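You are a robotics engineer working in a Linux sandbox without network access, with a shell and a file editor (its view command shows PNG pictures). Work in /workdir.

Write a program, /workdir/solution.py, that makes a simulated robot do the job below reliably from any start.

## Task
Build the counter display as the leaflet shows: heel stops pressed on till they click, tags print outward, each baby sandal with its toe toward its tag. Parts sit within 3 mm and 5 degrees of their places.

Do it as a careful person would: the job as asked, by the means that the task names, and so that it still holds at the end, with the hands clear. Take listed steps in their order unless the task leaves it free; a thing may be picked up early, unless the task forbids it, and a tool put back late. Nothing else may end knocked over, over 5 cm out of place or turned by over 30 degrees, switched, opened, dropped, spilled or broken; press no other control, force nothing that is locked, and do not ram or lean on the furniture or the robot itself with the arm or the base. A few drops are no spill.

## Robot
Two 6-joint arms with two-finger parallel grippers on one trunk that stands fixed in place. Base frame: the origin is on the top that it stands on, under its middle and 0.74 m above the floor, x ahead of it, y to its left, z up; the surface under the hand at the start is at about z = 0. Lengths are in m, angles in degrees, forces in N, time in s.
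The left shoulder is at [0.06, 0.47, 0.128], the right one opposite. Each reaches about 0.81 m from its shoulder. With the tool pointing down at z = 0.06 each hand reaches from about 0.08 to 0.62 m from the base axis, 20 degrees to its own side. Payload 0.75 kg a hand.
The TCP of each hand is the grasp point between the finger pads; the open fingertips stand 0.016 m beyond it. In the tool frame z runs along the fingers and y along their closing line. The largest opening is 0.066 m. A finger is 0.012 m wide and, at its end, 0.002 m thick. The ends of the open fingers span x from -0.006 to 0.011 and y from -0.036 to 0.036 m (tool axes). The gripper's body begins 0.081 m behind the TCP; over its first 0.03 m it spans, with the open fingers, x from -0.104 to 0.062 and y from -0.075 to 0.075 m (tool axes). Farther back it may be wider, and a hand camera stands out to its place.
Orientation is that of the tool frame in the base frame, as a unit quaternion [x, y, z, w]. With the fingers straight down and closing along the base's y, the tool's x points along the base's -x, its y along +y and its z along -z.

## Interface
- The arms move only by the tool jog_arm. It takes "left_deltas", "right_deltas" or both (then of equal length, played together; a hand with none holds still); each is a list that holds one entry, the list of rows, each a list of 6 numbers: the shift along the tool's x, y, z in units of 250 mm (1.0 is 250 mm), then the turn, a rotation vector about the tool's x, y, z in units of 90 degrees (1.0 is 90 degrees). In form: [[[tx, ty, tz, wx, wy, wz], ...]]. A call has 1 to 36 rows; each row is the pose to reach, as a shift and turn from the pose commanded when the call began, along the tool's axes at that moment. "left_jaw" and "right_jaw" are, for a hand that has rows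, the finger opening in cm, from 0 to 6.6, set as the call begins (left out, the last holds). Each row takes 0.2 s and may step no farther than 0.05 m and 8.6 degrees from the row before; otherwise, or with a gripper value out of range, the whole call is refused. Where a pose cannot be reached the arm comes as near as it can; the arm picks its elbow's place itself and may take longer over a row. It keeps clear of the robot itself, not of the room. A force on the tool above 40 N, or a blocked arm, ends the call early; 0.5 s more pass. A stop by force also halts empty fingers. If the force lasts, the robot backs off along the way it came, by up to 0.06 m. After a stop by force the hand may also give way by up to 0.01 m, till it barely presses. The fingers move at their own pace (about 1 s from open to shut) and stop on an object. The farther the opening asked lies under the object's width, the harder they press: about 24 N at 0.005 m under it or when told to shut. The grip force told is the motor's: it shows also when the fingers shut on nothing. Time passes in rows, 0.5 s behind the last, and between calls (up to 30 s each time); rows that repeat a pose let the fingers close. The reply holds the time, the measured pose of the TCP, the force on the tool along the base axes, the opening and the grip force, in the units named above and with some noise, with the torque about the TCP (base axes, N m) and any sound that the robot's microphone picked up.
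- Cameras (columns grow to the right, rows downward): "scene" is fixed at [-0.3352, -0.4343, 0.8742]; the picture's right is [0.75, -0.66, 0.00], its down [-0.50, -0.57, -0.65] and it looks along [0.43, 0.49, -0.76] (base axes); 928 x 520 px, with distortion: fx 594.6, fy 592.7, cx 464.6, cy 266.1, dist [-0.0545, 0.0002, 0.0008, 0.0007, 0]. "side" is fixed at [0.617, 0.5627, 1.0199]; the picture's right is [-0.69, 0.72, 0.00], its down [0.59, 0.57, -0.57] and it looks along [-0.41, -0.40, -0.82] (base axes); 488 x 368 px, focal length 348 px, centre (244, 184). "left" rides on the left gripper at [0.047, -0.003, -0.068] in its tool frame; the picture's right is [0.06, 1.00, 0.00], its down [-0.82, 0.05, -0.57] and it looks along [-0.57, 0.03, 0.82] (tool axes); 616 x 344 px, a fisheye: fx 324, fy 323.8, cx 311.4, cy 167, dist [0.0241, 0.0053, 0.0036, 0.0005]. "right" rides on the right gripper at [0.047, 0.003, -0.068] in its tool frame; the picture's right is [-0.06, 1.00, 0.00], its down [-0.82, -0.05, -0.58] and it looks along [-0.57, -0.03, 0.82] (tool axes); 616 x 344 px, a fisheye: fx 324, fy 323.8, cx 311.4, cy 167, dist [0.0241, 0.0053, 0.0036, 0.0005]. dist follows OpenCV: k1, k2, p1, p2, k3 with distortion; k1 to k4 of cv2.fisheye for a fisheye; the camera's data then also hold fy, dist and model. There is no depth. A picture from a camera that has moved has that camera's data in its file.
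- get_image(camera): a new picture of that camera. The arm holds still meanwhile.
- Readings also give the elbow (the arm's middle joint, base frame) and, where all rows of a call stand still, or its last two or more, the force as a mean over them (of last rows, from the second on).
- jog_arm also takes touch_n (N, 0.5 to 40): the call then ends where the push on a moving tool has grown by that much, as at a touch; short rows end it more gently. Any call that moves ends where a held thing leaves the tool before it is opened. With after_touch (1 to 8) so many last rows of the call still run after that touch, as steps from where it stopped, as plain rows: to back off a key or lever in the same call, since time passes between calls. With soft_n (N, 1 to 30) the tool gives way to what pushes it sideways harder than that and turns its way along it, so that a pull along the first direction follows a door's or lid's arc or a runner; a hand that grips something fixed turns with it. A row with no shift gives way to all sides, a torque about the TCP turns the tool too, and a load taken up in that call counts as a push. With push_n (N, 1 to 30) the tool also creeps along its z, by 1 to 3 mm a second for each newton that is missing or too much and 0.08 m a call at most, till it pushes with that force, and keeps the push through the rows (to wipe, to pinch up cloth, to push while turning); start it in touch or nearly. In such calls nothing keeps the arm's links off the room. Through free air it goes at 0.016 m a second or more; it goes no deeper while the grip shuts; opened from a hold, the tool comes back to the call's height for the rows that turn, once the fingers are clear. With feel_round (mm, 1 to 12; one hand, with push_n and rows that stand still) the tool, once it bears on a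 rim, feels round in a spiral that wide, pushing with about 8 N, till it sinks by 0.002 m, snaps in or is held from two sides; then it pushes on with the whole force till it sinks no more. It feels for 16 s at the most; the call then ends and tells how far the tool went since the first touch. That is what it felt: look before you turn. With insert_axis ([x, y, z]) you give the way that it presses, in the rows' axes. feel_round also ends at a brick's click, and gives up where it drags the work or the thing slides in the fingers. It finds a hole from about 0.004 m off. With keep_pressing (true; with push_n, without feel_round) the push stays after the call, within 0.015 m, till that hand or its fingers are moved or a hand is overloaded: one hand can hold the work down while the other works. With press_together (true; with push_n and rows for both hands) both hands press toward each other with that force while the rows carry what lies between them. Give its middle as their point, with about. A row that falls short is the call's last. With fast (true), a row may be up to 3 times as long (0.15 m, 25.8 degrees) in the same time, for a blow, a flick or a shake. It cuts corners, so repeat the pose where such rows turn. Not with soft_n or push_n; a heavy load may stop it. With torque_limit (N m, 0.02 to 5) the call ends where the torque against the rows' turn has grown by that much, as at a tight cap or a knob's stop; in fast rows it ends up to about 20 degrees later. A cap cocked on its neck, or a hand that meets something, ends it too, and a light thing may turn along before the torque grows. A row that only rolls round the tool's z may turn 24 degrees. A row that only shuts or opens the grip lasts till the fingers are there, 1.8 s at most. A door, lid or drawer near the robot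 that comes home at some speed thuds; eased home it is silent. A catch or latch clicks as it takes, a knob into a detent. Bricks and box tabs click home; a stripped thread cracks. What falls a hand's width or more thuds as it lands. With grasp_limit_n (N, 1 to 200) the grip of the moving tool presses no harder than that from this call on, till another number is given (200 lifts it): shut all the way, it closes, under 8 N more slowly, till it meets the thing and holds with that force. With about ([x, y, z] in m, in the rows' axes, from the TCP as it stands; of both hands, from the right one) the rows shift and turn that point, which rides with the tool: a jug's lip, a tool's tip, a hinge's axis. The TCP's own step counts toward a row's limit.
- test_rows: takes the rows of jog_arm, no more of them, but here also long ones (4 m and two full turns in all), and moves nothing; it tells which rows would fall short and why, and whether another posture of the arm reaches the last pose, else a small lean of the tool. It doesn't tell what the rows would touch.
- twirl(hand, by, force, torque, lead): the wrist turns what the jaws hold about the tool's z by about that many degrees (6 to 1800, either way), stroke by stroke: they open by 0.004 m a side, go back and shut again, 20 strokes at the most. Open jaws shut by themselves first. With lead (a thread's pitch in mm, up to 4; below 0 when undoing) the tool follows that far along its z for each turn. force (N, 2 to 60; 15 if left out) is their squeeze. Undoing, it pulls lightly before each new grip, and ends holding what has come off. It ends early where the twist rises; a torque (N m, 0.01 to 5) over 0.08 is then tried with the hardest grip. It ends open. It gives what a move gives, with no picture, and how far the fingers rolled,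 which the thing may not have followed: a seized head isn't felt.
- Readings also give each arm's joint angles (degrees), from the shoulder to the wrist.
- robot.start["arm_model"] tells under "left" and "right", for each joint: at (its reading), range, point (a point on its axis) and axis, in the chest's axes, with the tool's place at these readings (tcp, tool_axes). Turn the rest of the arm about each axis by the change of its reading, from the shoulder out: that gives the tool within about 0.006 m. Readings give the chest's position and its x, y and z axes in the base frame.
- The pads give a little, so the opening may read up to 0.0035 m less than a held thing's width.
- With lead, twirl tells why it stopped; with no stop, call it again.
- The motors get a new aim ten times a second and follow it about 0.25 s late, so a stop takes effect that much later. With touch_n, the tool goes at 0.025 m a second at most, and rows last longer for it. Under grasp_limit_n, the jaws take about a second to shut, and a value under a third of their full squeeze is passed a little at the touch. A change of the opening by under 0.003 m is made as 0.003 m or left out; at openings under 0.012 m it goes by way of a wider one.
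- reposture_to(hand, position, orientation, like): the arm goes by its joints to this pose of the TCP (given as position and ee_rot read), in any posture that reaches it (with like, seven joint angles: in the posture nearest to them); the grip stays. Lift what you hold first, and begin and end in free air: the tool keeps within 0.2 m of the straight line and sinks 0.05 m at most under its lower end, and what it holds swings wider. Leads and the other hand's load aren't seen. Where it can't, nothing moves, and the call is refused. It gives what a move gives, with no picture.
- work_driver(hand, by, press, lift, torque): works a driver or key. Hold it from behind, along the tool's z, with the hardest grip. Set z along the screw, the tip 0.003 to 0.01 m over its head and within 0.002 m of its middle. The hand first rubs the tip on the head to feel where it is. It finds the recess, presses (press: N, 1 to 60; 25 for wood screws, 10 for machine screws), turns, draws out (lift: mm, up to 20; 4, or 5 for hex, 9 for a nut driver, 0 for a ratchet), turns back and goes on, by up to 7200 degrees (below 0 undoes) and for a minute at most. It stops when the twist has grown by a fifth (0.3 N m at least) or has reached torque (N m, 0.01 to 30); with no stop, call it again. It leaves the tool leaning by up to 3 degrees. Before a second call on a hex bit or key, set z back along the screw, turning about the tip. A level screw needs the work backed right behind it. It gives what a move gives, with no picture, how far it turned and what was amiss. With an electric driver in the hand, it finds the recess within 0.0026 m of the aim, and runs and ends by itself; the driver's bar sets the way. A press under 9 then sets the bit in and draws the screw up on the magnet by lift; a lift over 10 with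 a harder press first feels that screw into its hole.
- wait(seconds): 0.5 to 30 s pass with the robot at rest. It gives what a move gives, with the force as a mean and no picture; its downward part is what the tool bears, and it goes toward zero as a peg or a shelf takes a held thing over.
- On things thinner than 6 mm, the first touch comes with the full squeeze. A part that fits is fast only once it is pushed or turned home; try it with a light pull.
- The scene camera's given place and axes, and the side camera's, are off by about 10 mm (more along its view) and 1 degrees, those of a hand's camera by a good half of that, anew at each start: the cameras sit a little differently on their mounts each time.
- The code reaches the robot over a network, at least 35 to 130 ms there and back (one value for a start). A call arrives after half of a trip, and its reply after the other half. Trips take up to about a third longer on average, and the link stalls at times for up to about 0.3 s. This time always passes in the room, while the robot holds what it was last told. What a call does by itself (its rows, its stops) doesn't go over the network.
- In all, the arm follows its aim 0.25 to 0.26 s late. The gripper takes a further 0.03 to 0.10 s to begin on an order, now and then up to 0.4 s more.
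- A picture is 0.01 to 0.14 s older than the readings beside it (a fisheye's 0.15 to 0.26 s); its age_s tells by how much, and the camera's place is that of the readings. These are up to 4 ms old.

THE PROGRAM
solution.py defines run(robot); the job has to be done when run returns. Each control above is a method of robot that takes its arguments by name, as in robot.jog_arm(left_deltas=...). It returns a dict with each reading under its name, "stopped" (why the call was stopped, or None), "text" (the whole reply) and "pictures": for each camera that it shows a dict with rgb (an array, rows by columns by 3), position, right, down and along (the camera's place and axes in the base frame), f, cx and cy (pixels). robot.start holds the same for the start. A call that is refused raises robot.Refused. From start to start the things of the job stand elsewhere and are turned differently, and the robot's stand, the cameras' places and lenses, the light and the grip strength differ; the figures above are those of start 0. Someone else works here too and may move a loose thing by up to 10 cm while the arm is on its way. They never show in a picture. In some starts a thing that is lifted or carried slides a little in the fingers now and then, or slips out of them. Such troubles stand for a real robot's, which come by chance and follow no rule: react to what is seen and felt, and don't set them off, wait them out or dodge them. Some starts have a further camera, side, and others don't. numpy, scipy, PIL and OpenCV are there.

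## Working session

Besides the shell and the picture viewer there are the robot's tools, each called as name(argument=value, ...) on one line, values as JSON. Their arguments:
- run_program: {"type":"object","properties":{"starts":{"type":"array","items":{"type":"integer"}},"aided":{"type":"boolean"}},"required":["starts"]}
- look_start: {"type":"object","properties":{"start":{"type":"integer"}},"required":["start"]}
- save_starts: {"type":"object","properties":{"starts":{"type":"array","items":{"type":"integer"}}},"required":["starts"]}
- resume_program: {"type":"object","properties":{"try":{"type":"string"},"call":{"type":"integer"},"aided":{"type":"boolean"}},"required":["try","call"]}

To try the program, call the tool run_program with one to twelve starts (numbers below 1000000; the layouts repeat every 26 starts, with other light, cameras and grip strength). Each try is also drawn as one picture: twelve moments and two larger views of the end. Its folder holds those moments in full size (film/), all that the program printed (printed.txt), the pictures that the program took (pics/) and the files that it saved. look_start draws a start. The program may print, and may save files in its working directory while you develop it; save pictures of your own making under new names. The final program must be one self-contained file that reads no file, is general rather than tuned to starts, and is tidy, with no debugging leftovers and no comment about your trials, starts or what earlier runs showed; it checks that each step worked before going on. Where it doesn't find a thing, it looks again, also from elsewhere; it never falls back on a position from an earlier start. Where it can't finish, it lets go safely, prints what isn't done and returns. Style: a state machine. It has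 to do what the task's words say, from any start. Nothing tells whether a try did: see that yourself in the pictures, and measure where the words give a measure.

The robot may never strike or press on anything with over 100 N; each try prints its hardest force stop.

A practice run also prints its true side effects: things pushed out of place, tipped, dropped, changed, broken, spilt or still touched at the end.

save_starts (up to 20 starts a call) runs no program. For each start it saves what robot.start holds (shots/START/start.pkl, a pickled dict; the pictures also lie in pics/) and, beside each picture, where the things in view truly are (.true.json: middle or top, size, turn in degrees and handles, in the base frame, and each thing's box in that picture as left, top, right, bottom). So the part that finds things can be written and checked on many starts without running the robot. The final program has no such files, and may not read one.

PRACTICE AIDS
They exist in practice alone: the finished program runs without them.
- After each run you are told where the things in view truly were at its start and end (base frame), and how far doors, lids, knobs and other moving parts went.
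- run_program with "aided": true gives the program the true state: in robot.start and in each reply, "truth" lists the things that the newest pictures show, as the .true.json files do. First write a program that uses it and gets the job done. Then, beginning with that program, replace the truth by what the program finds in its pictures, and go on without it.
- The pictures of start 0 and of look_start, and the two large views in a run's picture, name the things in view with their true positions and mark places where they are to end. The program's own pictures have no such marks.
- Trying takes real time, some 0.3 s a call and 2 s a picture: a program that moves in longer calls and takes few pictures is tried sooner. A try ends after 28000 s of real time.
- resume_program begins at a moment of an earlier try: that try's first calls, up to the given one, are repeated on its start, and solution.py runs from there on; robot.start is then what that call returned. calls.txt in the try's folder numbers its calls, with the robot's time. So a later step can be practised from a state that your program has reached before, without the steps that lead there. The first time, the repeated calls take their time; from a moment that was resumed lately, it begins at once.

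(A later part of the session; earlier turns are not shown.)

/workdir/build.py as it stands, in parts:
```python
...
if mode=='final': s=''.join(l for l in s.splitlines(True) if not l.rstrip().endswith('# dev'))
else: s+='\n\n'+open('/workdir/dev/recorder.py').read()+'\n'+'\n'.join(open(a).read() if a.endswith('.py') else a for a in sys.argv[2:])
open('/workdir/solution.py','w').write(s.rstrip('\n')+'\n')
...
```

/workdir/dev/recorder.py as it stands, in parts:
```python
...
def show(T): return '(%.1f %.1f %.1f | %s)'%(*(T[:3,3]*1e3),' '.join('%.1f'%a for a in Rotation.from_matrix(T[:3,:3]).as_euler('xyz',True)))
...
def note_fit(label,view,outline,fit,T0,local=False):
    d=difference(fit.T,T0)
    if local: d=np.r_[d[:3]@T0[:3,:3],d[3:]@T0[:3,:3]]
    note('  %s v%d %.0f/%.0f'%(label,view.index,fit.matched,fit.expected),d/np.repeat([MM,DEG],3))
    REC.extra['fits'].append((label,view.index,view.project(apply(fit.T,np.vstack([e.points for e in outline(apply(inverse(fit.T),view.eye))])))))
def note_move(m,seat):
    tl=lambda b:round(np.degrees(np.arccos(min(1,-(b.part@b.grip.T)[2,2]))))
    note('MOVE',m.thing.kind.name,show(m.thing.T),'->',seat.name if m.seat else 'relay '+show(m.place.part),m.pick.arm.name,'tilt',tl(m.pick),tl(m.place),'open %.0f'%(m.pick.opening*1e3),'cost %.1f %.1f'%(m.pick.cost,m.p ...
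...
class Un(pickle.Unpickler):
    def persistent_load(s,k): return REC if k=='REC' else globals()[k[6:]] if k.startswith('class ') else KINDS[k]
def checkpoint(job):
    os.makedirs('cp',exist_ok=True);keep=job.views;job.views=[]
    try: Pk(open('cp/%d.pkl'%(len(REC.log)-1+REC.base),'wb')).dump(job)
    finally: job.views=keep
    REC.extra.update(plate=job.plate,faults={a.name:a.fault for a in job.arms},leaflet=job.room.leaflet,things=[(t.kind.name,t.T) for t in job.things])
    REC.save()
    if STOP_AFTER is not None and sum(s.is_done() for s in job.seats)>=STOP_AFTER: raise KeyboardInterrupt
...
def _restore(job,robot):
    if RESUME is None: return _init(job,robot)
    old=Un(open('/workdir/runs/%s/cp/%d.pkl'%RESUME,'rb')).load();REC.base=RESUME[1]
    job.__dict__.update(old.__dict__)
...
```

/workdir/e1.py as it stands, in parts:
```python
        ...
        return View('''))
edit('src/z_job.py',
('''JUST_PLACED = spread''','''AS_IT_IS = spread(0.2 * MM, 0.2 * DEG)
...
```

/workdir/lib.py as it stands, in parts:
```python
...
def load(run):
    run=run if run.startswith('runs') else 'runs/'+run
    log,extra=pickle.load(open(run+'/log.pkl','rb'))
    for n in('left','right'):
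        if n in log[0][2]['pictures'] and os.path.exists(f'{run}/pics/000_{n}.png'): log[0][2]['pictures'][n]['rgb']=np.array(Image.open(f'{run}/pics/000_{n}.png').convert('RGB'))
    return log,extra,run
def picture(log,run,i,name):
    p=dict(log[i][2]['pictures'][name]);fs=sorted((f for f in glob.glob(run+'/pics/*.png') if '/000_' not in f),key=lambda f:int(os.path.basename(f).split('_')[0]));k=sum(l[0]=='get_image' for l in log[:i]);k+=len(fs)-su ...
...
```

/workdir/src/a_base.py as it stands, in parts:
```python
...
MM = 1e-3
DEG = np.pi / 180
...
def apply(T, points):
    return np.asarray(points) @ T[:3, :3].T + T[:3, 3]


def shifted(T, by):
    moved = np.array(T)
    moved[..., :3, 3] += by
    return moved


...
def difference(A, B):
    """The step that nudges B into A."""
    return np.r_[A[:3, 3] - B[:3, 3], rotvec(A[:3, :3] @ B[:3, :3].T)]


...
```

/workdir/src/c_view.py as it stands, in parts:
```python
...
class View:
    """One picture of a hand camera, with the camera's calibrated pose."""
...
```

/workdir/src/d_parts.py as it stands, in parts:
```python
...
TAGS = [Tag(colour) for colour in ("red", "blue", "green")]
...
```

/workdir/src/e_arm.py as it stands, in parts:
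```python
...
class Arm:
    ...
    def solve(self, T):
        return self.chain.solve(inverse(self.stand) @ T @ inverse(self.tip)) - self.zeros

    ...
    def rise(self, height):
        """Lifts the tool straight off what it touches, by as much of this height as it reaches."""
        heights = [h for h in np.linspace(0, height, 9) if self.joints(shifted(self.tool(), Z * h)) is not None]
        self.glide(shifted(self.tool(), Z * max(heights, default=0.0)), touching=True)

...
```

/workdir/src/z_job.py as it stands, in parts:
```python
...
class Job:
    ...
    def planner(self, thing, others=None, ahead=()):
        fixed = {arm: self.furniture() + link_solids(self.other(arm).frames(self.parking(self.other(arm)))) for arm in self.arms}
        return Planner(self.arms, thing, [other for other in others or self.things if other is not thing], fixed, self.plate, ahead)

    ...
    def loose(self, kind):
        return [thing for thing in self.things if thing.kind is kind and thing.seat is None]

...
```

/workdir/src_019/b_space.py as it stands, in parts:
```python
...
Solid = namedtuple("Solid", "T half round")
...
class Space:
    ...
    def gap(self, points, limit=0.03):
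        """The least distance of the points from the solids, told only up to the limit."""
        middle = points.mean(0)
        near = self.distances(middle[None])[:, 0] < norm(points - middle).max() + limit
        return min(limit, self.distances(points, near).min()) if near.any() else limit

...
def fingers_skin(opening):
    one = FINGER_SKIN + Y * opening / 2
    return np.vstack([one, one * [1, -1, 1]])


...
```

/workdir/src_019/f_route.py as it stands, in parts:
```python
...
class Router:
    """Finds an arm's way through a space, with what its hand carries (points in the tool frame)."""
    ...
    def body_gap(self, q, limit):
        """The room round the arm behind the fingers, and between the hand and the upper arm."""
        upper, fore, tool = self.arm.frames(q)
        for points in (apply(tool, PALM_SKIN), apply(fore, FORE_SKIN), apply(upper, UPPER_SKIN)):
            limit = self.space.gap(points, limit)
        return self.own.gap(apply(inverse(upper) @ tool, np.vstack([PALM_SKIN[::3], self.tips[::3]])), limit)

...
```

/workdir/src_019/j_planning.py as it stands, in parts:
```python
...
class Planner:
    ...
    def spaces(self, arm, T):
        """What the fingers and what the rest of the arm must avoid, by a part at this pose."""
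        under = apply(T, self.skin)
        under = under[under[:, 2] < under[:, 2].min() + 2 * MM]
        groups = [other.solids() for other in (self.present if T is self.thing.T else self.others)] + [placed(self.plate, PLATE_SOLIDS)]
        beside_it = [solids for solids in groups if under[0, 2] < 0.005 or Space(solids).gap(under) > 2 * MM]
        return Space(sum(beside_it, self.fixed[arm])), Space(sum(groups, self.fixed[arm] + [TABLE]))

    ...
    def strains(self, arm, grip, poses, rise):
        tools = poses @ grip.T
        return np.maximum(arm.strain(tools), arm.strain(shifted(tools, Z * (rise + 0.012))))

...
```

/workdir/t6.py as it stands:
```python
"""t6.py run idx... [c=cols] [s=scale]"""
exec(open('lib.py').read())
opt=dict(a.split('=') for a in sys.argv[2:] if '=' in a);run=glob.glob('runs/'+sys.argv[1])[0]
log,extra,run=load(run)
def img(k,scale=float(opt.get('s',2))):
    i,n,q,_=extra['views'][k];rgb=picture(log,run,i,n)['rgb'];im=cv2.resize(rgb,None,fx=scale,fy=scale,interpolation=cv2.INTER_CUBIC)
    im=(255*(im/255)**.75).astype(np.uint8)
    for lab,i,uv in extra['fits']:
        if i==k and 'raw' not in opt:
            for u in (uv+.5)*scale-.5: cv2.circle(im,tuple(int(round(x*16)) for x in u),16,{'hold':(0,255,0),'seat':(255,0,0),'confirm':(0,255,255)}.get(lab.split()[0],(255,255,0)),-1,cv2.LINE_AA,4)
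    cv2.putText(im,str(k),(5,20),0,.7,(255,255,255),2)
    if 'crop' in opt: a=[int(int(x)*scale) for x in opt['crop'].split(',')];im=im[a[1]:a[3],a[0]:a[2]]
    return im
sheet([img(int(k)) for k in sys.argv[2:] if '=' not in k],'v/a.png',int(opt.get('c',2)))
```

View /workdir/runs/020_start110/film.png

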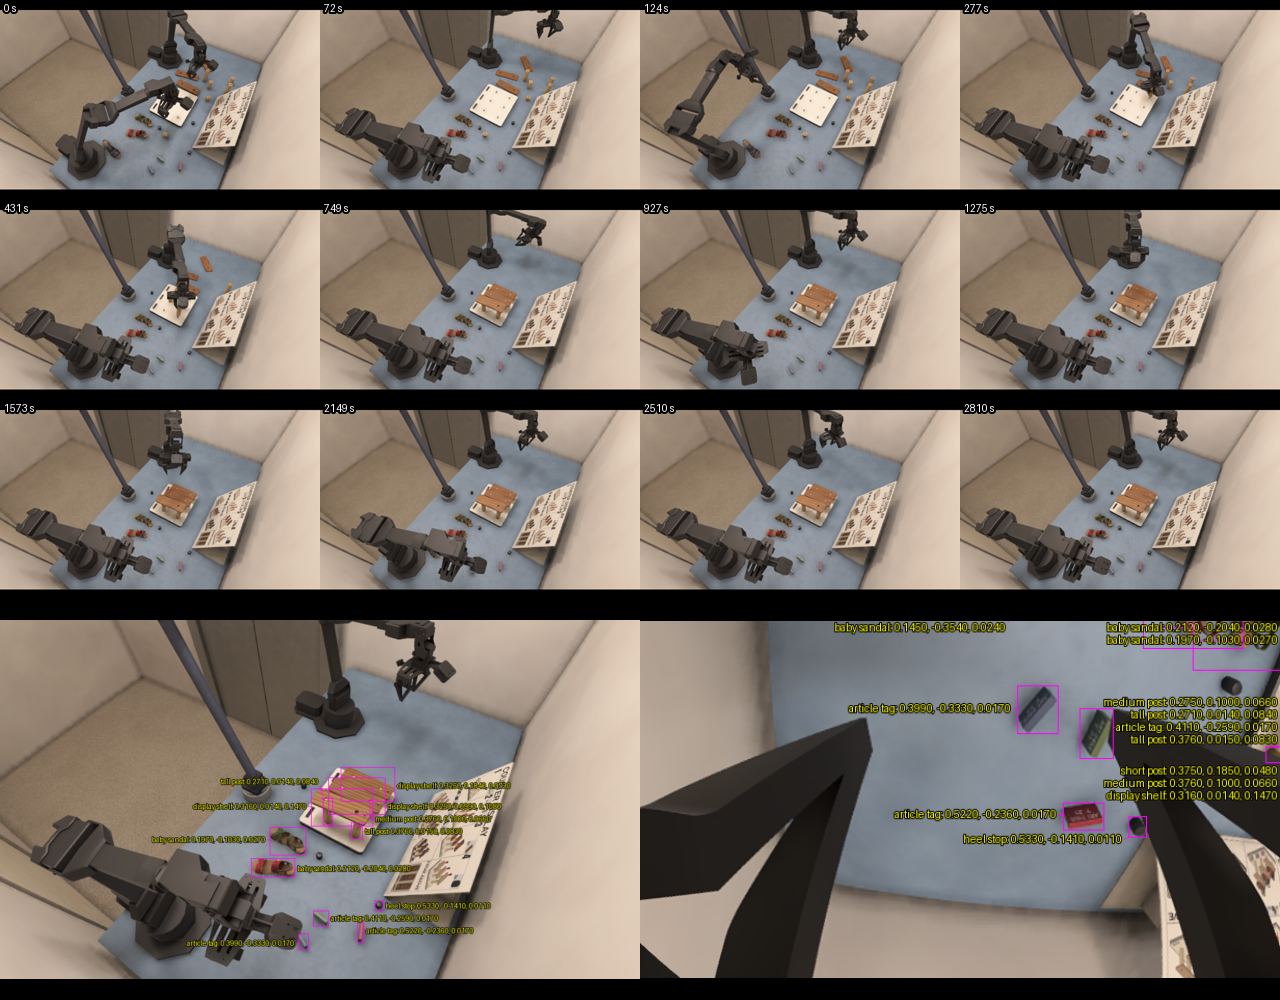

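```bash
cd /workdir && grep -v "still" runs/020_start110/notes.txt | cut -c1-170 | awk '$1>=356 && $1<=368' ; python3 t6.py 020_start110 71 72 74 75 s=1.3; python3 - <<'EOF'
import pickle
log,extra=pickle.load(open('/workdir/runs/020_start110/log.pkl','rb'))
for i in range(344,368):
    n,k,r=log[i]
    print(i,n,r.get('t'),r.get('left_position'),r.get('left_force'),r.get('left_gripper_width'),r.get('left_finger_force'),r.get('stopped'))
EOF
```

```text
356 t578   hold + 44 v74 44/48 [-0.2  0.   0.  -0.1  0.1 -0. ]
356 t578   seat v74 0/0 [0. 0. 0. 0. 0. 0.]
358 t580    miss [-2.3  2. ] h 14.5 [  0.5 -20.5   7.4   1.9   0.1   1.7]
359 t581    miss [-1.5  1.9] h 15.2 [ -0.3 -20.    5.3   2.1   0.8  -4.2]
360 t583    miss [ 1.6 -0. ] h 18.9 [ -0.7 -19.8  -0.9  -2.1  -1.   -0.7]
361 t584    miss [ 0.2 -0.3] h 16.7 [ -0.5 -19.4   2.1   1.   -3.1  -0.4]
362 t586   ! jog_arm stopped in row 5 (left hand): the held thing left the tool; the commanded pose is now the measured one 
362 t586 TROUBLE the left arm was stopped: stopped in row 5 (left hand): the held thing left the tool; the commanded pose is now the measured one
368 t596 found [('shelf', '(369.2 -54.0 0.1 | -0.0 -0.0 0.1)')]
368 t596 MOVE shelf (369.2 -54.0 0.1 | -0.0 -0.0 0.1) -> relay (472.0 -428.0 0.0 | 0.0 0.0 0.0) right tilt 0 0 open 66 cost 0.9 0.0
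344 jog_arm 561.6 [0.3443, 0.5835, 0.0182] [2.2, -0.8, 8.6] 0.057 29.1 None
345 jog_arm 563.3 [0.3417, 0.5831, 0.0565] [0.2, 0.3, -5.9] 0.057 28.7 None
346 wait 564.4 [0.342, 0.5832, 0.0568] [1.8, 0.6, -5.3] 0.057 29.2 None
347 get_image None None None None None None
348 jog_arm 568.8 [0.4477, 0.2678, 0.1526] [-5.8, 3.6, -1.7] 0.057 28.4 None
349 jog_arm 572.4 [0.3217, 0.0194, 0.1854] [-3.8, 9.4, -3.5] 0.057 28.8 None
350 wait 573.5 [0.3218, 0.0193, 0.1854] [-3.9, 8.0, -3.0] 0.057 27.8 None
351 get_image None None None None None None
352 wait 574.8 [0.3219, 0.0191, 0.1855] [-3.6, 7.8, -3.1] 0.057 28.0 None
353 get_image None None None None None None
354 jog_arm 576.4 [0.3218, 0.0182, 0.1922] [-5.0, 11.0, -3.7] 0.057 28.4 None
355 wait 577.5 [0.3218, 0.0181, 0.1923] [-3.8, 10.1, -3.7] 0.057 28.7 None
356 get_image None None None None None None
357 jog_arm 578.9 [0.3222, 0.0163, 0.1855] [5.8, -12.5, 2.2] 0.057 28.7 None
358 jog_arm 580.1 [0.3187, 0.019, 0.1806] [-0.5, -1.8, 1.4] 0.057 28.3 None
359 jog_arm 581.4 [0.3195, 0.0188, 0.1813] [-5.4, 8.9, -3.6] 0.057 28.5 None
360 jog_arm 582.6 [0.3221, 0.0174, 0.1849] [-4.0, 7.8, -2.6] 0.057 28.5 None
361 jog_arm 583.8 [0.3211, 0.0169, 0.1828] [0.6, -0.8, 1.4] 0.057 28.6 None
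362 jog_arm 585.8 [0.3205, 0.0123, 0.163] [0.3, 0.9, 2.3] 0.0 16.0 stopped in row 5 (left hand): the held thing left the tool; the commanded pose is now the measured one
363 jog_arm 587.8 [0.3206, 0.0122, 0.1628] [2.3, -3.9, 2.2] 0.066 0.0 None
364 jog_arm 589.4 [0.3195, 0.0115, 0.2059] [-4.3, 9.9, -3.2] 0.066 0.0 None
365 reposture_to 590.3 [0.3199, 0.0112, 0.2027] [-0.3, -0.6, 1.8] 0.066 0.1 None
366 jog_arm 595.2 [0.18, 0.0403, 0.3188] [3.4, -8.6, 5.5] 0.066 0.1 None
367 wait 596.3 [0.18, 0.0404, 0.3189] [2.4, -9.5, 5.8] 0.066 0.0 None
```

View /workdir/v/a.png

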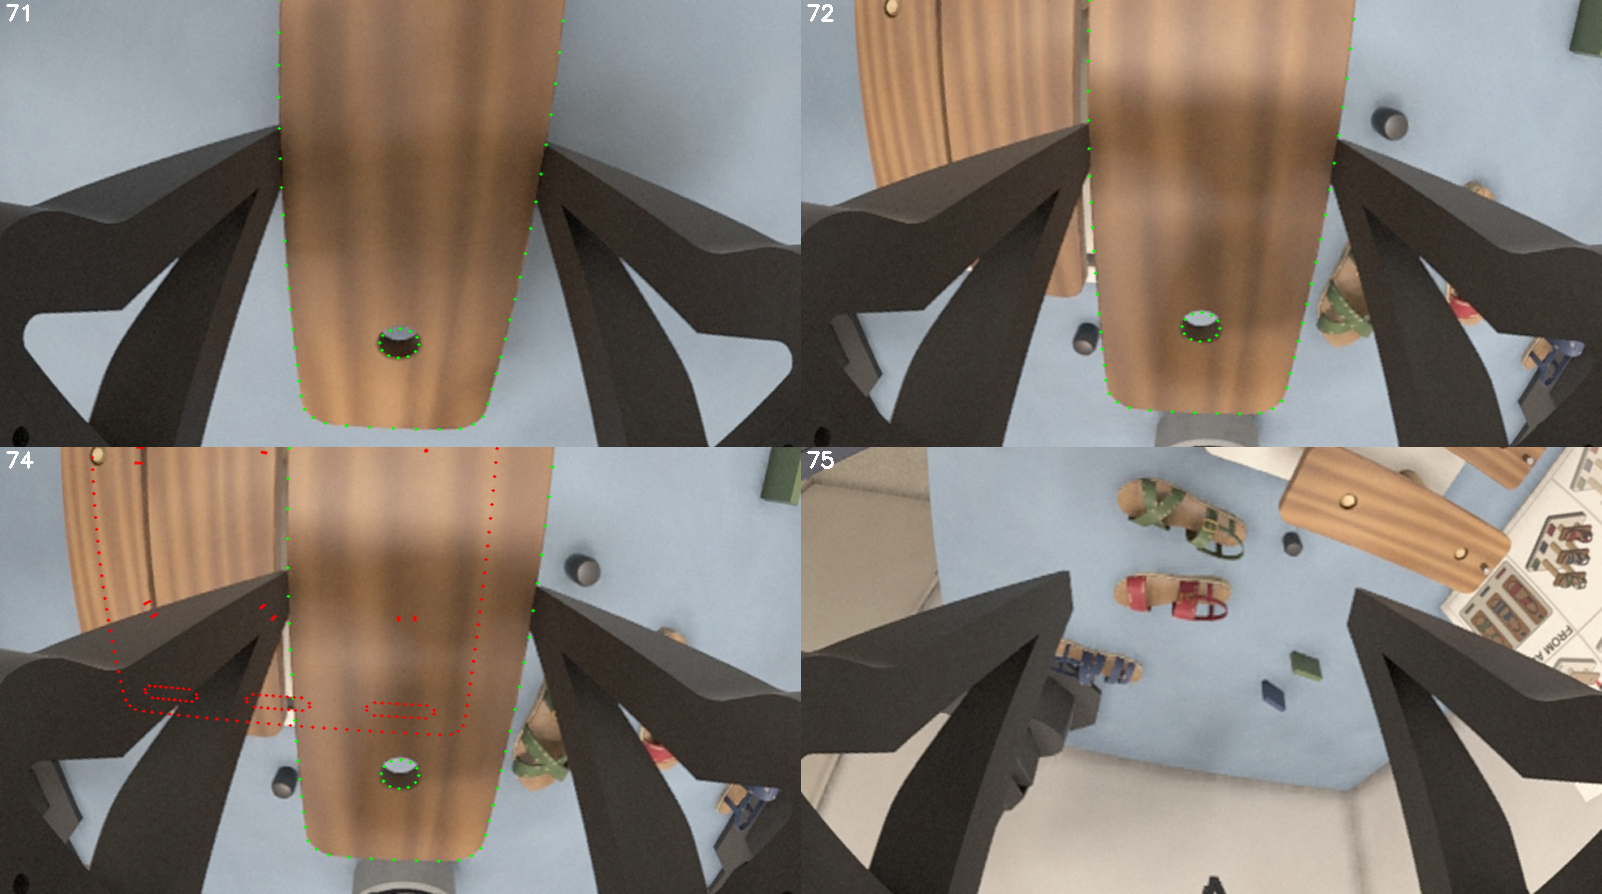

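```bash
cd /workdir && grep -h "left the tool\|thud" runs/0*/notes.txt | grep '!' | cut -c1-150; grep -l "left the tool" runs/0*/notes.txt; echo; grep -v "miss \|down\|sink\|still" runs/020_start108/notes.txt | cut -c1-170 | grep -n "TROUBLE\|MOVE\|stock\|verify shelf" | cut -c1-150 | head -40; ls runs/020_start108/cp | sort -n | tr '\n' ' '
```

```text
229 t402   ! jog_arm stopped in row 5 (left hand): the held thing left the tool; the commanded pose is now the measured one 
246 t430   ! jog_arm stopped in row 5 (left hand): the held thing left the tool; the commanded pose is now the measured one 
362 t586   ! jog_arm stopped in row 5 (left hand): the held thing left the tool; the commanded pose is now the measured one 
runs/016_start0/notes.txt
runs/020_start110/notes.txt

1:108 t200 stock missing [] plate (304.5 -3.3 -0.0 | -0.0 -0.0 -0.0) 34
2:108 t200 MOVE short post (523.8 298.0 0.4 | 0.0 -0.0 -4.5) -> short post in the left column left tilt 0 0 open 40 cost 0.0 0.0
11:138 t261 MOVE short post (488.8 210.5 -0.2 | 0.0 -0.1 -9.2) -> short post in the left column left tilt 0 0 open 40 cost 0.2 0.0
20:160 t293 MOVE medium post (450.5 143.0 -0.1 | -0.0 -0.0 -0.2) -> medium post in the middle column left tilt 15 15 open 40 cost 0.0 0.0
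29:182 t323 MOVE medium post (232.4 415.1 -0.8 | -0.1 -0.1 4.2) -> medium post in the middle column left tilt 0 0 open 40 cost 0.2 0.0
38:207 t360 MOVE tall post (352.9 342.1 -0.7 | -0.1 0.0 -0.0) -> tall post in the right column left tilt 30 30 open 40 cost 0.1 0.0
47:236 t403 MOVE tall post (406.5 277.4 -0.2 | 0.1 -0.0 -0.3) -> tall post in the right column left tilt 15 15 open 40 cost 0.0 0.3
56:266 t446 MOVE shelf (399.8 419.1 -0.6 | 0.0 0.0 -2.7) -> shelf in the left column left tilt 0 0 open 66 cost 0.0 0.1
64:294 t485   verify shelf v61 50/54 [ 0.6 -0.9  0.4  0.1  0.4 -0.3]
65:294 t485 MOVE shelf (270.8 279.4 0.3 | 0.1 0.1 0.7) -> shelf in the middle column left tilt 0 0 open 66 cost 0.0 0.3
76:325 t526   verify shelf v66 52/56 [ 0.5 -0.4 -0.1  0.3  0.4 -0. ]
77:325 t526 MOVE shelf (257.2 200.6 0.0 | -0.1 -0.1 -0.7) -> relay (124.0 88.0 0.0 | 0.0 0.0 -90.0) left tilt 0 0 open 66 cost 0.1 0.3
84:346 t559 MOVE shelf (123.8 87.2 -0.1 | 0.0 0.1 -89.7) -> shelf in the right column right tilt 0 0 open 66 cost 0.2 0.4
92:373 t604   verify shelf v74 50/54 [ 0.9  0.6  0.8  0.  -0.7  0.3]
93:373 t604 MOVE heel stop (233.3 -404.3 -0.8 | 0.0 -0.0 0.8) -> heel stop in the left column right tilt 30 30 open 34 cost 0.8 1.2
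113:420 t677   verify shelf v81 35/38 [ 0.3  1.   0.1 -1.2  0.2  0.7]
114:420 t677 MOVE heel stop (485.7 -274.7 -0.6 | 0.0 -0.0 -0.2) -> heel stop in the middle column right tilt 20 20 open 34 cost 0.1 0.0
134:468 t745   verify shelf v88 46/57 [ 0.9 -0.6  1.5 -0.   1.4  1.3]
135:468 t745 MOVE heel stop (498.6 -230.9 -0.4 | -0.0 -0.0 -0.3) -> heel stop in the right column right tilt 10 10 open 34 cost 0.2 0.0
153:513 t809   verify shelf v95 34/42 [2.5 0.3 2.1 0.5 2.2 1.6]
154:513 t809 MOVE shelf (327.1 -87.9 136.0 | 0.6 2.1 1.6) -> shelf in the right column right tilt 2 0 open 66 cost 0.1 0.1
165:545 t849   verify shelf v100 46/48 [ 2.4  1.2  0.4 -0.1  0.5  0.2]
166:545 t849 MOVE red tag (604.5 -280.3 0.9 | -0.0 -0.1 -7.0) -> relay (112.0 52.0 0.0 | 0.0 0.0 -135.0) right tilt 15 15 open 23 cost 0.6 1.7
173:568 t893 MOVE red tag (113.5 52.7 0.5 | 0.0 -0.0 -134.9) -> red tag in the left column right tilt 10 10 open 58 cost 0.1 0.3
182:591 t928 MOVE blue tag (480.1 -138.9 0.4 | -0.0 0.0 92.7) -> blue tag in the middle column right tilt 20 20 open 58 cost 0.8 0.4
191:621 t988 TROUBLE no tag can be found and gripped
193:647 t1039 TROUBLE no tag can be found and gripped
195:669 t1081 TROUBLE no tag can be found and gripped
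197:694 t1128 TROUBLE no tag can be found and gripped
199:719 t1174 TROUBLE no tag can be found and gripped
201:744 t1220 TROUBLE no tag can be found and gripped
202:745 t1223 TROUBLE the right arm cannot reach that far
203:746 t1224 TROUBLE the right arm cannot reach that far
204:747 t1225 TROUBLE the right arm cannot reach that far
205:748 t1226 TROUBLE the right arm cannot reach that far
206:749 t1228 TROUBLE the right arm cannot reach that far
207:750 t1229 TROUBLE the right arm cannot reach that far
208:751 t1230 TROUBLE the right arm cannot reach that far
209:752 t1231 TROUBLE the right arm cannot reach that far
210:753 t1232 TROUBLE the right arm cannot reach that far
108.pkl 138.pkl 160.pkl 182.pkl 207.pkl 236.pkl 266.pkl 294.pkl 325.pkl 346.pkl 373.pkl 405.pkl 420.pkl 454.pkl 468.pkl 497.pkl 513.pkl 545.pkl 568.pkl 591.pkl 621.pkl 624.pkl 647.pkl 650.pkl 669.pkl 672.pkl 694.pkl 697.pkl 719.pkl 722.pkl 744.pkl 
```

```bash
cd /workdir && grep -v "miss \|down\|sink\|still" runs/020_start113/notes.txt | cut -c1-150 | grep -A70 "MOVE red sandal" | grep -v "hold\|seat v\|grip" | head -60; grep -B4 -A8 "not where" runs/020_start113/notes.txt | cut -c1-150
```

```text
703 t1081 MOVE red sandal (215.5 -328.2 -0.9 | 0.0 0.0 -0.6) -> relay (88.0 136.0 0.0 | 0.0 0.0 -60.0) right tilt 10 10 open 49 cost 0.1 0.7
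706 t1088   confirm v127 67/82 [ 0.3  0.4  0.8  0.  -0.  -0.6]
722 t1114   set [-0.8  1.2  0.4  0.4  0.   0.1] [-0.5, -12.4, -0.8] 31.2
727 t1120   confirm v130 66/77 [ 0.8  1.9 -0.5 -0.  -0.1  0.1]
727 t1120 MOVE red sandal (88.8 137.9 -0.5 | 0.0 -0.1 -59.9) -> red sandal in the left column left tilt 0 0 open 49 cost 0.0 0.1
731 t1131   confirm v131 50/67 [ 0.1 -0.4  0.2 -0.  -0.   0.3]
750 t1158   set [ 0.3 -2.1  0.4 -0.4 -0.1  0.2] [-3.2, 5.1, 0.2] 30.7
760 t1170   set [ 1.4 -0.3  0.1 -0.2 -0.5 -0.1] [-2.0, 4.5, 3.2] 30.4
764 t1175   verify red sandal v135 41/66 [-2.5  0.6  1.6  0.2  0.5 -0.3]
764 t1175 MOVE red sandal (310.4 86.4 73.5 | 0.3 0.5 0.4) -> red sandal in the left column left tilt 1 0 open 49 cost 0.1 0.1
767 t1178   confirm v136 45/68 [-0.8 -0.6  0.8 -0.6  0.7  0.2]
785 t1201   set [-0.2  0.3  2.1 -0.1 -0.  -0. ] [-1.8, 0.7, 10.8] 32.2
789 t1206   verify red sandal v139 41/63 [ 0.4  0.9  1.6  0.   0.4 -0.8]
789 t1206 MOVE blue sandal (229.5 -453.5 -2.0 | 0.0 0.2 149.7) -> blue sandal in the middle column right tilt 10 10 open 49 cost 0.4 0.4
793 t1213   confirm v140 84/112 [ 0.2  0.1  1.2 -0.1 -0.1 -0.4]
810 t1247   set [ 0.9 -0.4 -0.1  0.3  0.  -0.2] [-4.7, -8.6, 0.9] 33.3
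814 t1251   verify blue sandal v143 78/122 [0.3 1.5 1.4 0.2 0.1 3. ]
814 t1251 MOVE green sandal (380.9 -227.4 -0.3 | 0.0 -0.0 -8.9) -> green sandal in the right column right tilt 0 0 open 49 cost 0.1 0.1
818 t1262   confirm v144 65/86 [ 1.1 -0.   0.1  0.  -0.1 -0.4]
836 t1288   set [ 0.7  0.7  0.7  0.1 -0.2 -0.1] [-4.0, -6.2, 4.0] 29.9
840 t1292   verify green sandal v147 49/75 [-2.6  2.6  0.  -0.2 -0.2  0.1]
840 t1292 MOVE green sandal (311.8 -83.0 142.4 | -0.2 -0.2 0.6) -> green sandal in the right column right tilt 0 0 open 49 cost 0.1 0.1
843 t1295   confirm v148 57/83 [ 0.3  0.4  0.3 -0.1 -0.1 -0.4]
859 t1316   set [-0.3  0.4  0.7 -0.1  0.2  0.1] [-3.9, -5.4, -2.3] 30.6
863 t1320   verify green sandal v151 51/85 [-1.6  2.1 -0.5 -0.1  0.   2.7]
863 t1320 MOVE green sandal (312.8 -83.6 141.7 | -0.1 0.0 3.1) -> green sandal in the right column right tilt 0 0 open 49 cost 0.1 0.1
866 t1323   confirm v152 57/86 [-0.2  0.1  0.6 -0.3 -0.2  0.6]
880 t1342   set [-0.1  0.2 -0.   0.3 -0.1  0.1] [-0.3, 0.8, 3.6] 32.8
884 t1347   verify green sandal v155 54/81 [ 0.6  2.1  0.2 -0.4  0.1 -0.1]
891 t1358   plate v156 45/45 [ 0.6 -0.5  0.3 -0.   0.  -0. ]
892 t1361 END cpu 103
498 t775   seat v91 8/9 [ 0.6  0.   0.2  0.  -0.  -0. ]
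498 t775   verify shelf v91 46/54 [ 0.1 -0.   0.8 -0.3  0.7  0.3]
498 t775 MOVE heel stop (511.7 -317.3 -1.2 | 0.0 -0.0 -1.2) -> heel stop in the middle column right tilt 20 20 open 34 cost 0.0 0.0
502 t784   confirm v92 0/30 [0. 0. 0. 0. 0. 0.]
502 t784 TROUBLE the heel stop is not where it was
517 t808   plate v94 55/55 [-0.  -0.7  0.3 -0.  -0.  -0. ]
517 t808    still shelf 56/75 paint 1.00 view 1.0 [-0.2 -1.6  0.6  0.   0.   0.3]
517 t808    still shelf 57/72 paint 1.00 view 1.0 [-1.   0.6 -0.2 -0.   0.   0.4]
517 t808    still shelf 53/86 paint 1.00 view 1.0 [ 0.2 -0.6 -0.1 -0.   0.  -0.3]
517 t808    still red sandal 168/196 paint 1.00 view 2.0 [-0.2  0.2  0.1 -0.   0.   0.2]
517 t808    still green sandal 287/344 paint 0.94 view 2.3 [ 0.2 -0.2  0.  -0.  -0.  -0.2]
517 t808    still blue sandal 88/145 paint 0.95 view 1.0 [-0.2  0.4  0.  -0.  -0.  -0. ]
517 t808    still red tag 23/42 paint 1.00 view 1.0 [ 0.3  0.4 -0.  -0.  -0.   0.9]
```

```bash
cd /workdir && for r in 113 111; do grep -v "miss \|down\|sink\|still" runs/020_start$r/notes.txt | cut -c1-130 | grep -A100 "MOVE red sandal" | cut -d' ' -f3- | sed 's/in the \(.*\) column//' ; done | grep -v "confirm\|END\|plate" | cut -c1-100
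```

```text
MOVE red sandal (215.5 -328.2 -0.9 | 0.0 0.0 -0.6) -> relay (88.0 136.0 0.0 | 0.0 0.0 -60.0) right t
  grip 0.0328 31.6 [-0.1 -0.5  1.3]
  hold + 22 v128 26/55 [-0.6  0.3  0.7  0.3 -0.4 -0.3]
  hold - 20 v129 25/57 [-1.   0.5  0.9  0.3 -0.6 -0.2]
  set [-0.8  1.2  0.4  0.4  0.   0.1] [-0.5, -12.4, -0.8] 31.2
MOVE red sandal (88.8 137.9 -0.5 | 0.0 -0.1 -59.9) -> red sandal  left tilt 0 0 open 49 cost 0.0 0.1
  grip 0.0328 31.7 [-0.3  0.3 -0.8]
  hold + 17 v132 18/40 [-0.4  0.2  0.7  0.1 -0.5  0.1]
  hold + 3 v133 13/43 [-0.2  0.5  3.4  0.3  1.3 -0.1]
  seat v133 0/0 [0. 0. 0. 0. 0. 0.]
  set [ 0.3 -2.1  0.4 -0.4 -0.1  0.2] [-3.2, 5.1, 0.2] 30.7
  hold + 3 v134 16/44 [-0.2  0.6  3.2  0.2  0.9 -0.1]
  seat v134 0/0 [0. 0. 0. 0. 0. 0.]
  set [ 1.4 -0.3  0.1 -0.2 -0.5 -0.1] [-2.0, 4.5, 3.2] 30.4
  seat v135 33/33 [ 0.1  0.7 -0.1  0.   0.   0.2]
  verify red sandal v135 41/66 [-2.5  0.6  1.6  0.2  0.5 -0.3]
MOVE red sandal (310.4 86.4 73.5 | 0.3 0.5 0.4) -> red sandal  left tilt 1 0 open 49 cost 0.1 0.1
  grip 0.0328 32.3 [ 1.   0.8 -1.2]
  hold + 4 v137 18/41 [-1.   0.3  3.1  0.1  1.2  0.2]
  hold + 4 v138 19/41 [-1.2  0.1  2.7 -0.   0.6  0.2]
  seat v138 0/0 [0. 0. 0. 0. 0. 0.]
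  set [-0.2  0.3  2.1 -0.1 -0.  -0. ] [-1.8, 0.7, 10.8] 32.2
  seat v139 33/33 [0.  1.  0.1 0.  0.  0.1]
  verify red sandal v139 41/63 [ 0.4  0.9  1.6  0.   0.4 -0.8]
MOVE blue sandal (229.5 -453.5 -2.0 | 0.0 0.2 149.7) -> blue sandal  right tilt 10 10 open 49 cost 0
  grip 0.0325 32.5 [-0.2  0.6 -0.4]
  hold + 32 v141 34/72 [-0.2  0.1  0.1  0.  -0.5 -0. ]
  hold - 30 v142 35/70 [ 0.9  0.1 -1.6  0.  -0.2 -0.4]
  seat v142 4/4 [ 0.  -0.7  0.1  0.  -0.  -0. ]
  set [ 0.9 -0.4 -0.1  0.3  0.  -0.2] [-4.7, -8.6, 0.9] 33.3
  seat v143 46/46 [ 0.2 -0.6  0.   0.  -0.  -0.1]
  verify blue sandal v143 78/122 [0.3 1.5 1.4 0.2 0.1 3. ]
MOVE green sandal (380.9 -227.4 -0.3 | 0.0 -0.0 -8.9) -> green sandal  right tilt 0 0 open 49 cost 0
  grip 0.0325 32.0 [ 0.3 -0.8 -1.5]
  hold + 15 v145 38/74 [-1.3  0.5  1.1  0.3 -3.5  0.2]
  hold + 17 v146 30/67 [ 0.9  0.5  1.4  0.2 -3.8 -0.1]
  seat v146 0/0 [0. 0. 0. 0. 0. 0.]
  set [ 0.7  0.7  0.7  0.1 -0.2 -0.1] [-4.0, -6.2, 4.0] 29.9
  seat v147 36/36 [ 0.  -0.7  0.4 -0.  -0.  -0. ]
  verify green sandal v147 49/75 [-2.6  2.6  0.  -0.2 -0.2  0.1]
MOVE green sandal (311.8 -83.0 142.4 | -0.2 -0.2 0.6) -> green sandal  right tilt 0 0 open 49 cost 0
  grip 0.0325 30.1 [-0.7 -0.1 -1. ]
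  hold + 26 v149 37/72 [-0.1  0.5 -0.4  0.2 -1.6 -0.4]
  hold + 27 v150 37/71 [-0.1  0.6 -0.5  0.1 -1.7 -0.4]
  seat v150 0/0 [0. 0. 0. 0. 0. 0.]
  set [-0.3  0.4  0.7 -0.1  0.2  0.1] [-3.9, -5.4, -2.3] 30.6
  seat v151 36/36 [ 0.1 -0.8  0.3 -0.  -0.  -0.1]
  verify green sandal v151 51/85 [-1.6  2.1 -0.5 -0.1  0.   2.7]
MOVE green sandal (312.8 -83.6 141.7 | -0.1 0.0 3.1) -> green sandal  right tilt 0 0 open 49 cost 0.
  grip 0.0325 33.0 [ 0.3  0.1 -0.7]
  hold + 21 v153 35/71 [-2.5  0.6  0.4  0.3 -0.7  0.1]
  hold + 24 v154 32/72 [-2.5  0.7  0.5  0.2 -0.4  0.1]
  seat v154 1/1 [ 0.  -0.2 -0.   0.   0.  -0. ]
  set [-0.1  0.2 -0.   0.3 -0.1  0.1] [-0.3, 0.8, 3.6] 32.8
  seat v155 36/36 [ 0.1 -0.4  0.3 -0.  -0.   0. ]
  verify green sandal v155 54/81 [ 0.6  2.1  0.2 -0.4  0.1 -0.1]
MOVE red sandal (411.1 -328.3 0.1 | 0.0 0.0 -97.1) -> relay (100.0 100.0 0.0 | 0.0 0.0 -60.0) right 
  grip 0.0331 33.2 [ 0.6  0.6 -0.7]
  hold + 23 v128 34/69 [-3.7 -0.4  4.  -0.3 -0.5 -0.3]
MOVE red sandal (409.0 -325.7 69.3 | -1.2 0.0 -97.5) -> relay (112.0 112.0 0.0 | 0.0 0.0 -90.0) righ
  hold + 31 v129 42/71 [-3.5 -0.5  3.5  0.  -1.2  0.2]
  hold + 40 v130 44/73 [-0.3 -0.2  0.3  0.2 -0.   0.3]
MOVE red sandal (112.5 113.9 21.8 | 0.5 0.6 -90.1) -> relay (112.0 88.0 0.0 | 0.0 0.0 -75.0) right t
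  hold + 42 v131 45/72 [-0.5 -0.2  0.5  0.3  0.   0.3]
  set [ 1.3  1.2 -1.5  0.5  0.2 -0.2] [-0.3, 2.4, 2.2] 33.0
MOVE red sandal (116.3 81.6 -0.3 | 0.0 0.0 -75.4) -> red sandal  left tilt 10 10 open 49 cost 0.2 0.
  grip 0.0331 32.1 [ 0.8 -0.1 -0.2]
  hold + 22 v134 21/64 [ 0.1  0.3  0.5 -0.  -0.1 -0.2]
  hold + 21 v135 22/63 [ 0.1  0.1  0.1 -0.1 -0.3 -0. ]
  seat v135 0/0 [0. 0. 0. 0. 0. 0.]
  set [ 0.4 -0.7  0.8 -0.2 -0.3 -0.3] [-1.4, 0.4, 9.2] 32.5
  seat v136 19/19 [-0.4  0.9  0.3  0.   0.   0.2]
  verify red sandal v136 38/61 [ 0.4 -0.1  0.4  0.5  0.3 -0.9]
MOVE blue sandal (98.2 -279.5 -1.2 | -0.0 0.4 -48.6) -> relay (136.0 28.0 0.0 | 0.0 0.0 -90.0) right
  grip 0.0333 33.8 [-0.4  0.  -0.6]
  hold + 59 v138 58/105 [ 0.5  0.1 -0.5  0.1  0.5 -0.1]
  hold + 42 v139 43/103 [ 0.5  0.1 -0.5  0.1  0.5 -0.1]
  set [ 1.   0.8 -0.9  0.1  0.1 -0.1] [-2.3, -13.5, 3.8] 32.9
MOVE blue sandal (138.5 28.4 -0.1 | 0.0 0.1 -89.1) -> blue sandal  left tilt 10 10 open 49 cost 0.1 
  grip 0.0337 31.4 [-0.9  0.6  0.4]
  hold + 32 v142 40/78 [-0.2  0.6  0.7  0.1 -0.5  0.1]
  hold - 37 v143 41/78 [-0.7 -0.   1.   0.1 -1.1 -0. ]
  seat v143 0/0 [0. 0. 0. 0. 0. 0.]
  set [ 0.7  0.5  0.9 -0.2  0.   0.4] [-0.5, 2.4, 5.9] 30.9
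  seat v144 15/15 [ 0.3  0.7  0.3  0.  -0.   0. ]
  verify blue sandal v144 50/80 [ 1.1  1.5  0.1 -0.2 -0.2  0. ]
MOVE green sandal (206.4 -138.2 -0.2 | 0.0 0.0 -4.6) -> green sandal  right tilt 20 20 open 49 cost 
  grip 0.0333 32.8 [-0.3 -0.4 -0.6]
  hold + 29 v146 37/69 [ 0.4  0.  -0.1  0.2 -1.4  0.2]
  hold + 25 v147 31/67 [ 0.4  0.1 -0.2  0.  -1.4  0.1]
  seat v147 0/0 [0. 0. 0. 0. 0. 0.]
  set [ 0.5 -0.   1.2  0.4 -0.4  0.3] [1.3, 4.0, 7.2] 32.7
  seat v148 16/16 [ 0.7  0.3  0.8  0.  -0.   0.2]
  verify green sandal v148 44/57 [-0.7  0.8  0.7  0.1  0.1  0.1]
```

```bash
cd /workdir && python3 t6.py 020_start113 132 133 141 145 149 153 s=1.3
```

```text
(no output)
```

View /workdir/v/a.png

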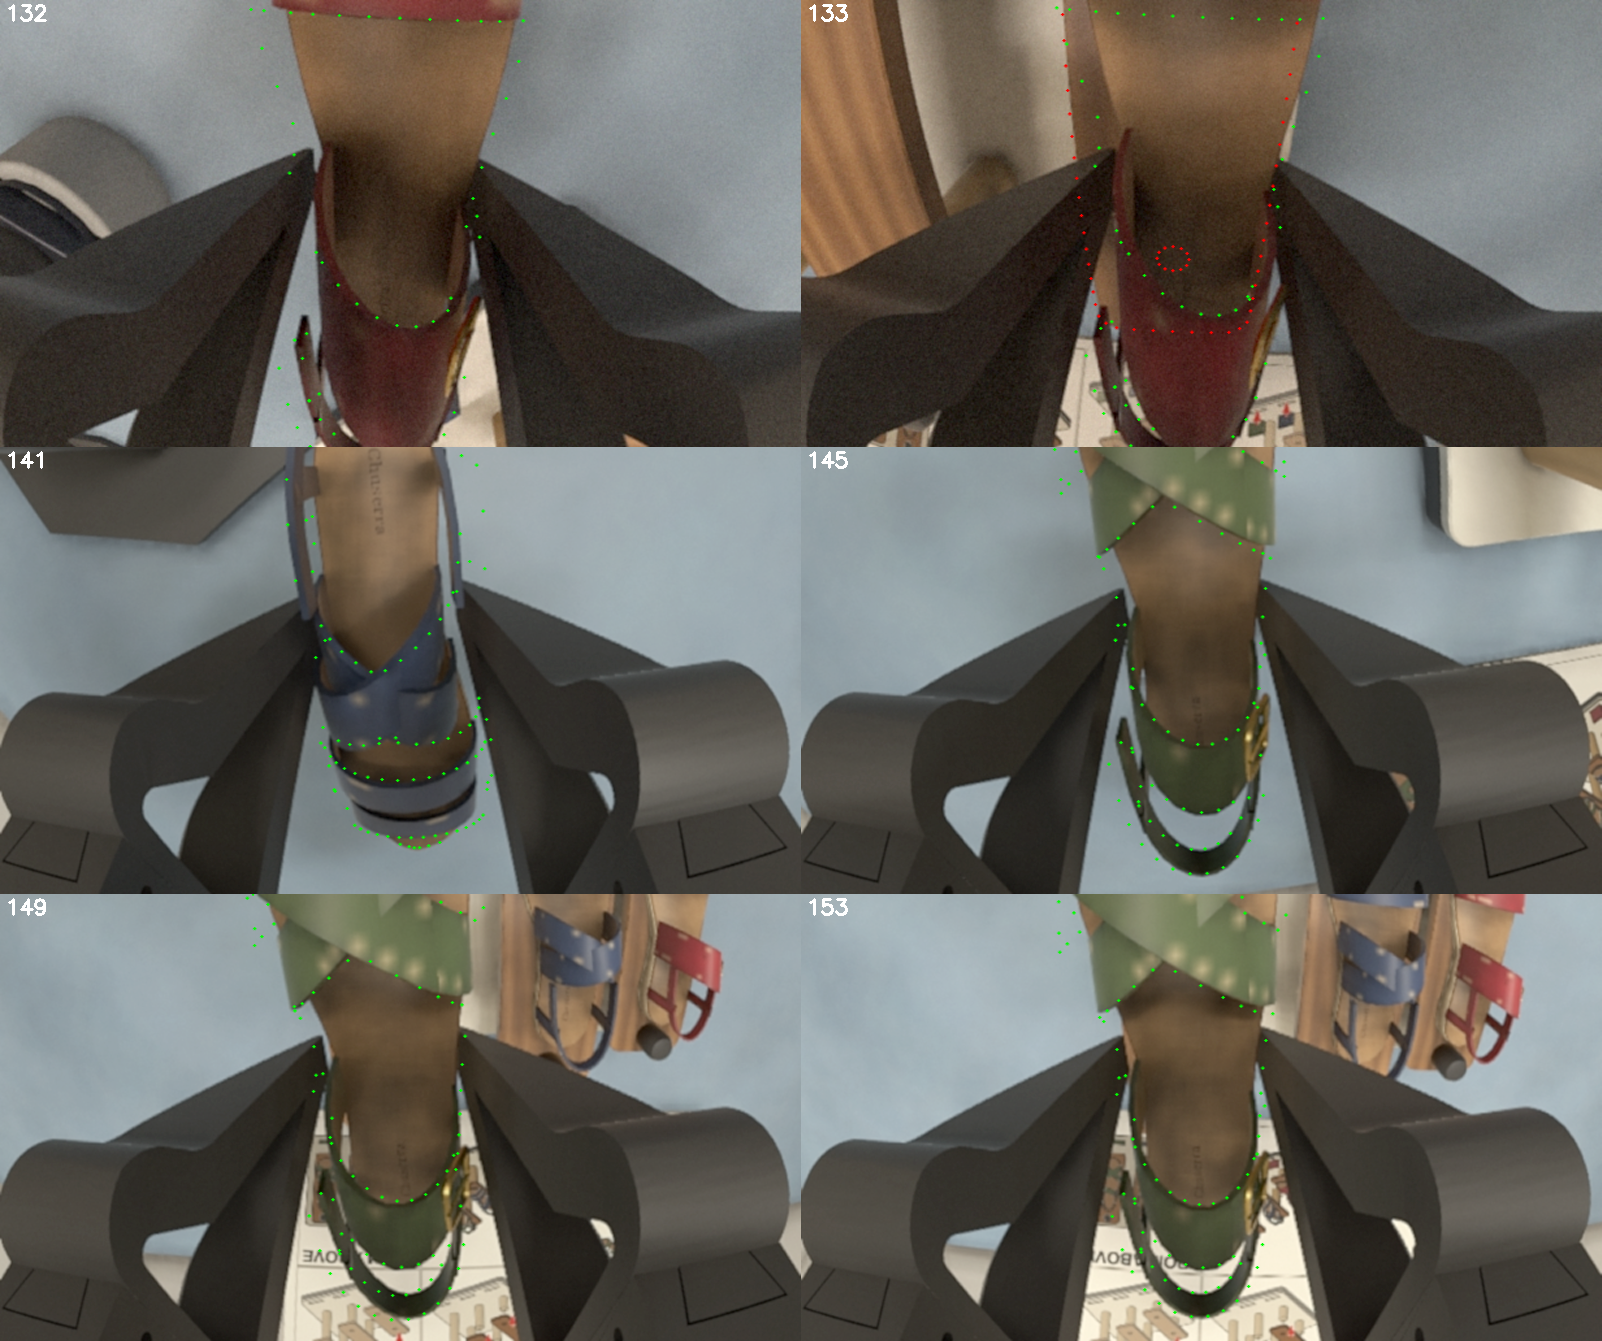

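```bash
cd /workdir && cat > cp.py <<'EOF'
"""exec this; job=restore(run,call) gives the Job of a checkpoint, offline, with the present src"""
exec(open('/workdir/lib.py').read())
exec(compile(open('/workdir/src/z_job.py').read(),'z_job.py','exec'))
_r=open('/workdir/dev/recorder.py').read()
exec(_r[_r.index('def note_move'):_r.index('def checkpoint')]);REC=None
def note_fit(label,view,outline,fit,T0,local=False): print(label,'%.0f/%.0f'%(fit.matched,fit.expected),difference(fit.T,T0)/np.repeat([MM,DEG],3))
def restore(run,call): return Un(open('/workdir/runs/%s/cp/%d.pkl'%(run,call),'rb')).load()
def recorded_views(run,job,idx):
    log,extra,path=load(run);out=[]
    for k in idx:
        i,n,q,_=extra['views'][k];arm=[a for a in job.arms if a.name==n][0];j=max(j for j in range(i) if log[j][0]!='get_image');arm.opening=log[j][2][n+'_gripper_width']
        v=View(picture(log,path,i,n),arm,q);v.robot_shape=[Solid(*x) for x in extra['shapes'][k]];v.index=k;out.append(v)
    return out
EOF
cat > t20.py <<'EOF'
exec(open('cp.py').read())
job=restore('020_start108',621);print(job.room.back,job.room.left,job.room.right,show(job.room.leaflet))
t=job.loose(TAGS[2])[0];print(show(t.T));P=job.planner(t);arm=job.arms[1];sp=P.spaces(arm,t.T)
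for g in P.grips:
    W=t.T@g.T;rise=P.rise(g,t.T,True);s=P.strains(arm,g,t.T[None],rise)[0]
    if s<np.inf: print(g.width,W[:3,2],W[:3,0],'strain %.1f'%s,'rise %.3f'%rise,[round(Router(arm,sp[1],0.0).body_gap(arm.solve(shifted(W,Z*h)),.03),4) for h in(0,rise)],sp[0].gap(apply(W,fingers_skin(g.width+.008))),arm.solve(W)/DEG)
EOF
python3 t20.py; python3 - <<'EOF'
import json
for s in (4,):
    d=json.load(open(f'/workdir/shots/{s}/pics/000_scene.true.json'));print(d.keys());print([ (t['name'],t['centre'],t.get('size')) for t in d['things'] if 'post' not in t['name']])
EOF
```

```text
0.7400000000000008 0.7240000000000013 -0.736 (632.0 -8.0 0.0 | 0.00 0.00 0.00)
(657.4 -253.8 1.0 | 0.00 0.03 104.84)
0.009 [ 0.25  0.07 -0.97] [-0.93 -0.25 -0.26] strain 3.5 rise 0.044 [np.float64(-0.0341), np.float64(-0.0233)] -0.015283926669086373 [18.56 57.13 35.61  3.77 72.26 11.22]
0.009 [ 0.48  0.13 -0.87] [-0.84 -0.22 -0.5 ] strain 0.0 rise 0.045 [np.float64(-0.0216), np.float64(-0.0115)] -0.009088656059007327 [19.06 43.65 65.31  0.88 41.17 13.89]
dict_keys(['time_s', 'things'])
[('display shelf', [0.258, 0.204, 0.009], [0.058, 0.176, 0.017]), ('article tag', [0.605, -0.277, 0.017], [0.044, 0.009, 0.034]), ('baby sandal', [0.45, -0.411, 0.028], [0.047, 0.135, 0.055]), ('display shelf', [0.271, 0.283, 0.009], [0.058, 0.176, 0.017]), ('article tag', [0.481, -0.136, 0.017], [0.044, 0.009, 0.034]), ('baby sandal', [0.408, -0.253, 0.024], [0.048, 0.135, 0.047]), ('display shelf', [0.4, 0.423, 0.009], [0.058, 0.176, 0.017]), ('article tag', [0.657, -0.251, 0.017], [0.044, 0.009, 0.034]), ('baby sandal', [0.244, -0.229, 0.027], [0.047, 0.135, 0.054]), ('heel stop', [0.485, -0.272, 0.011], [0.02, 0.02, 0.022])]
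```

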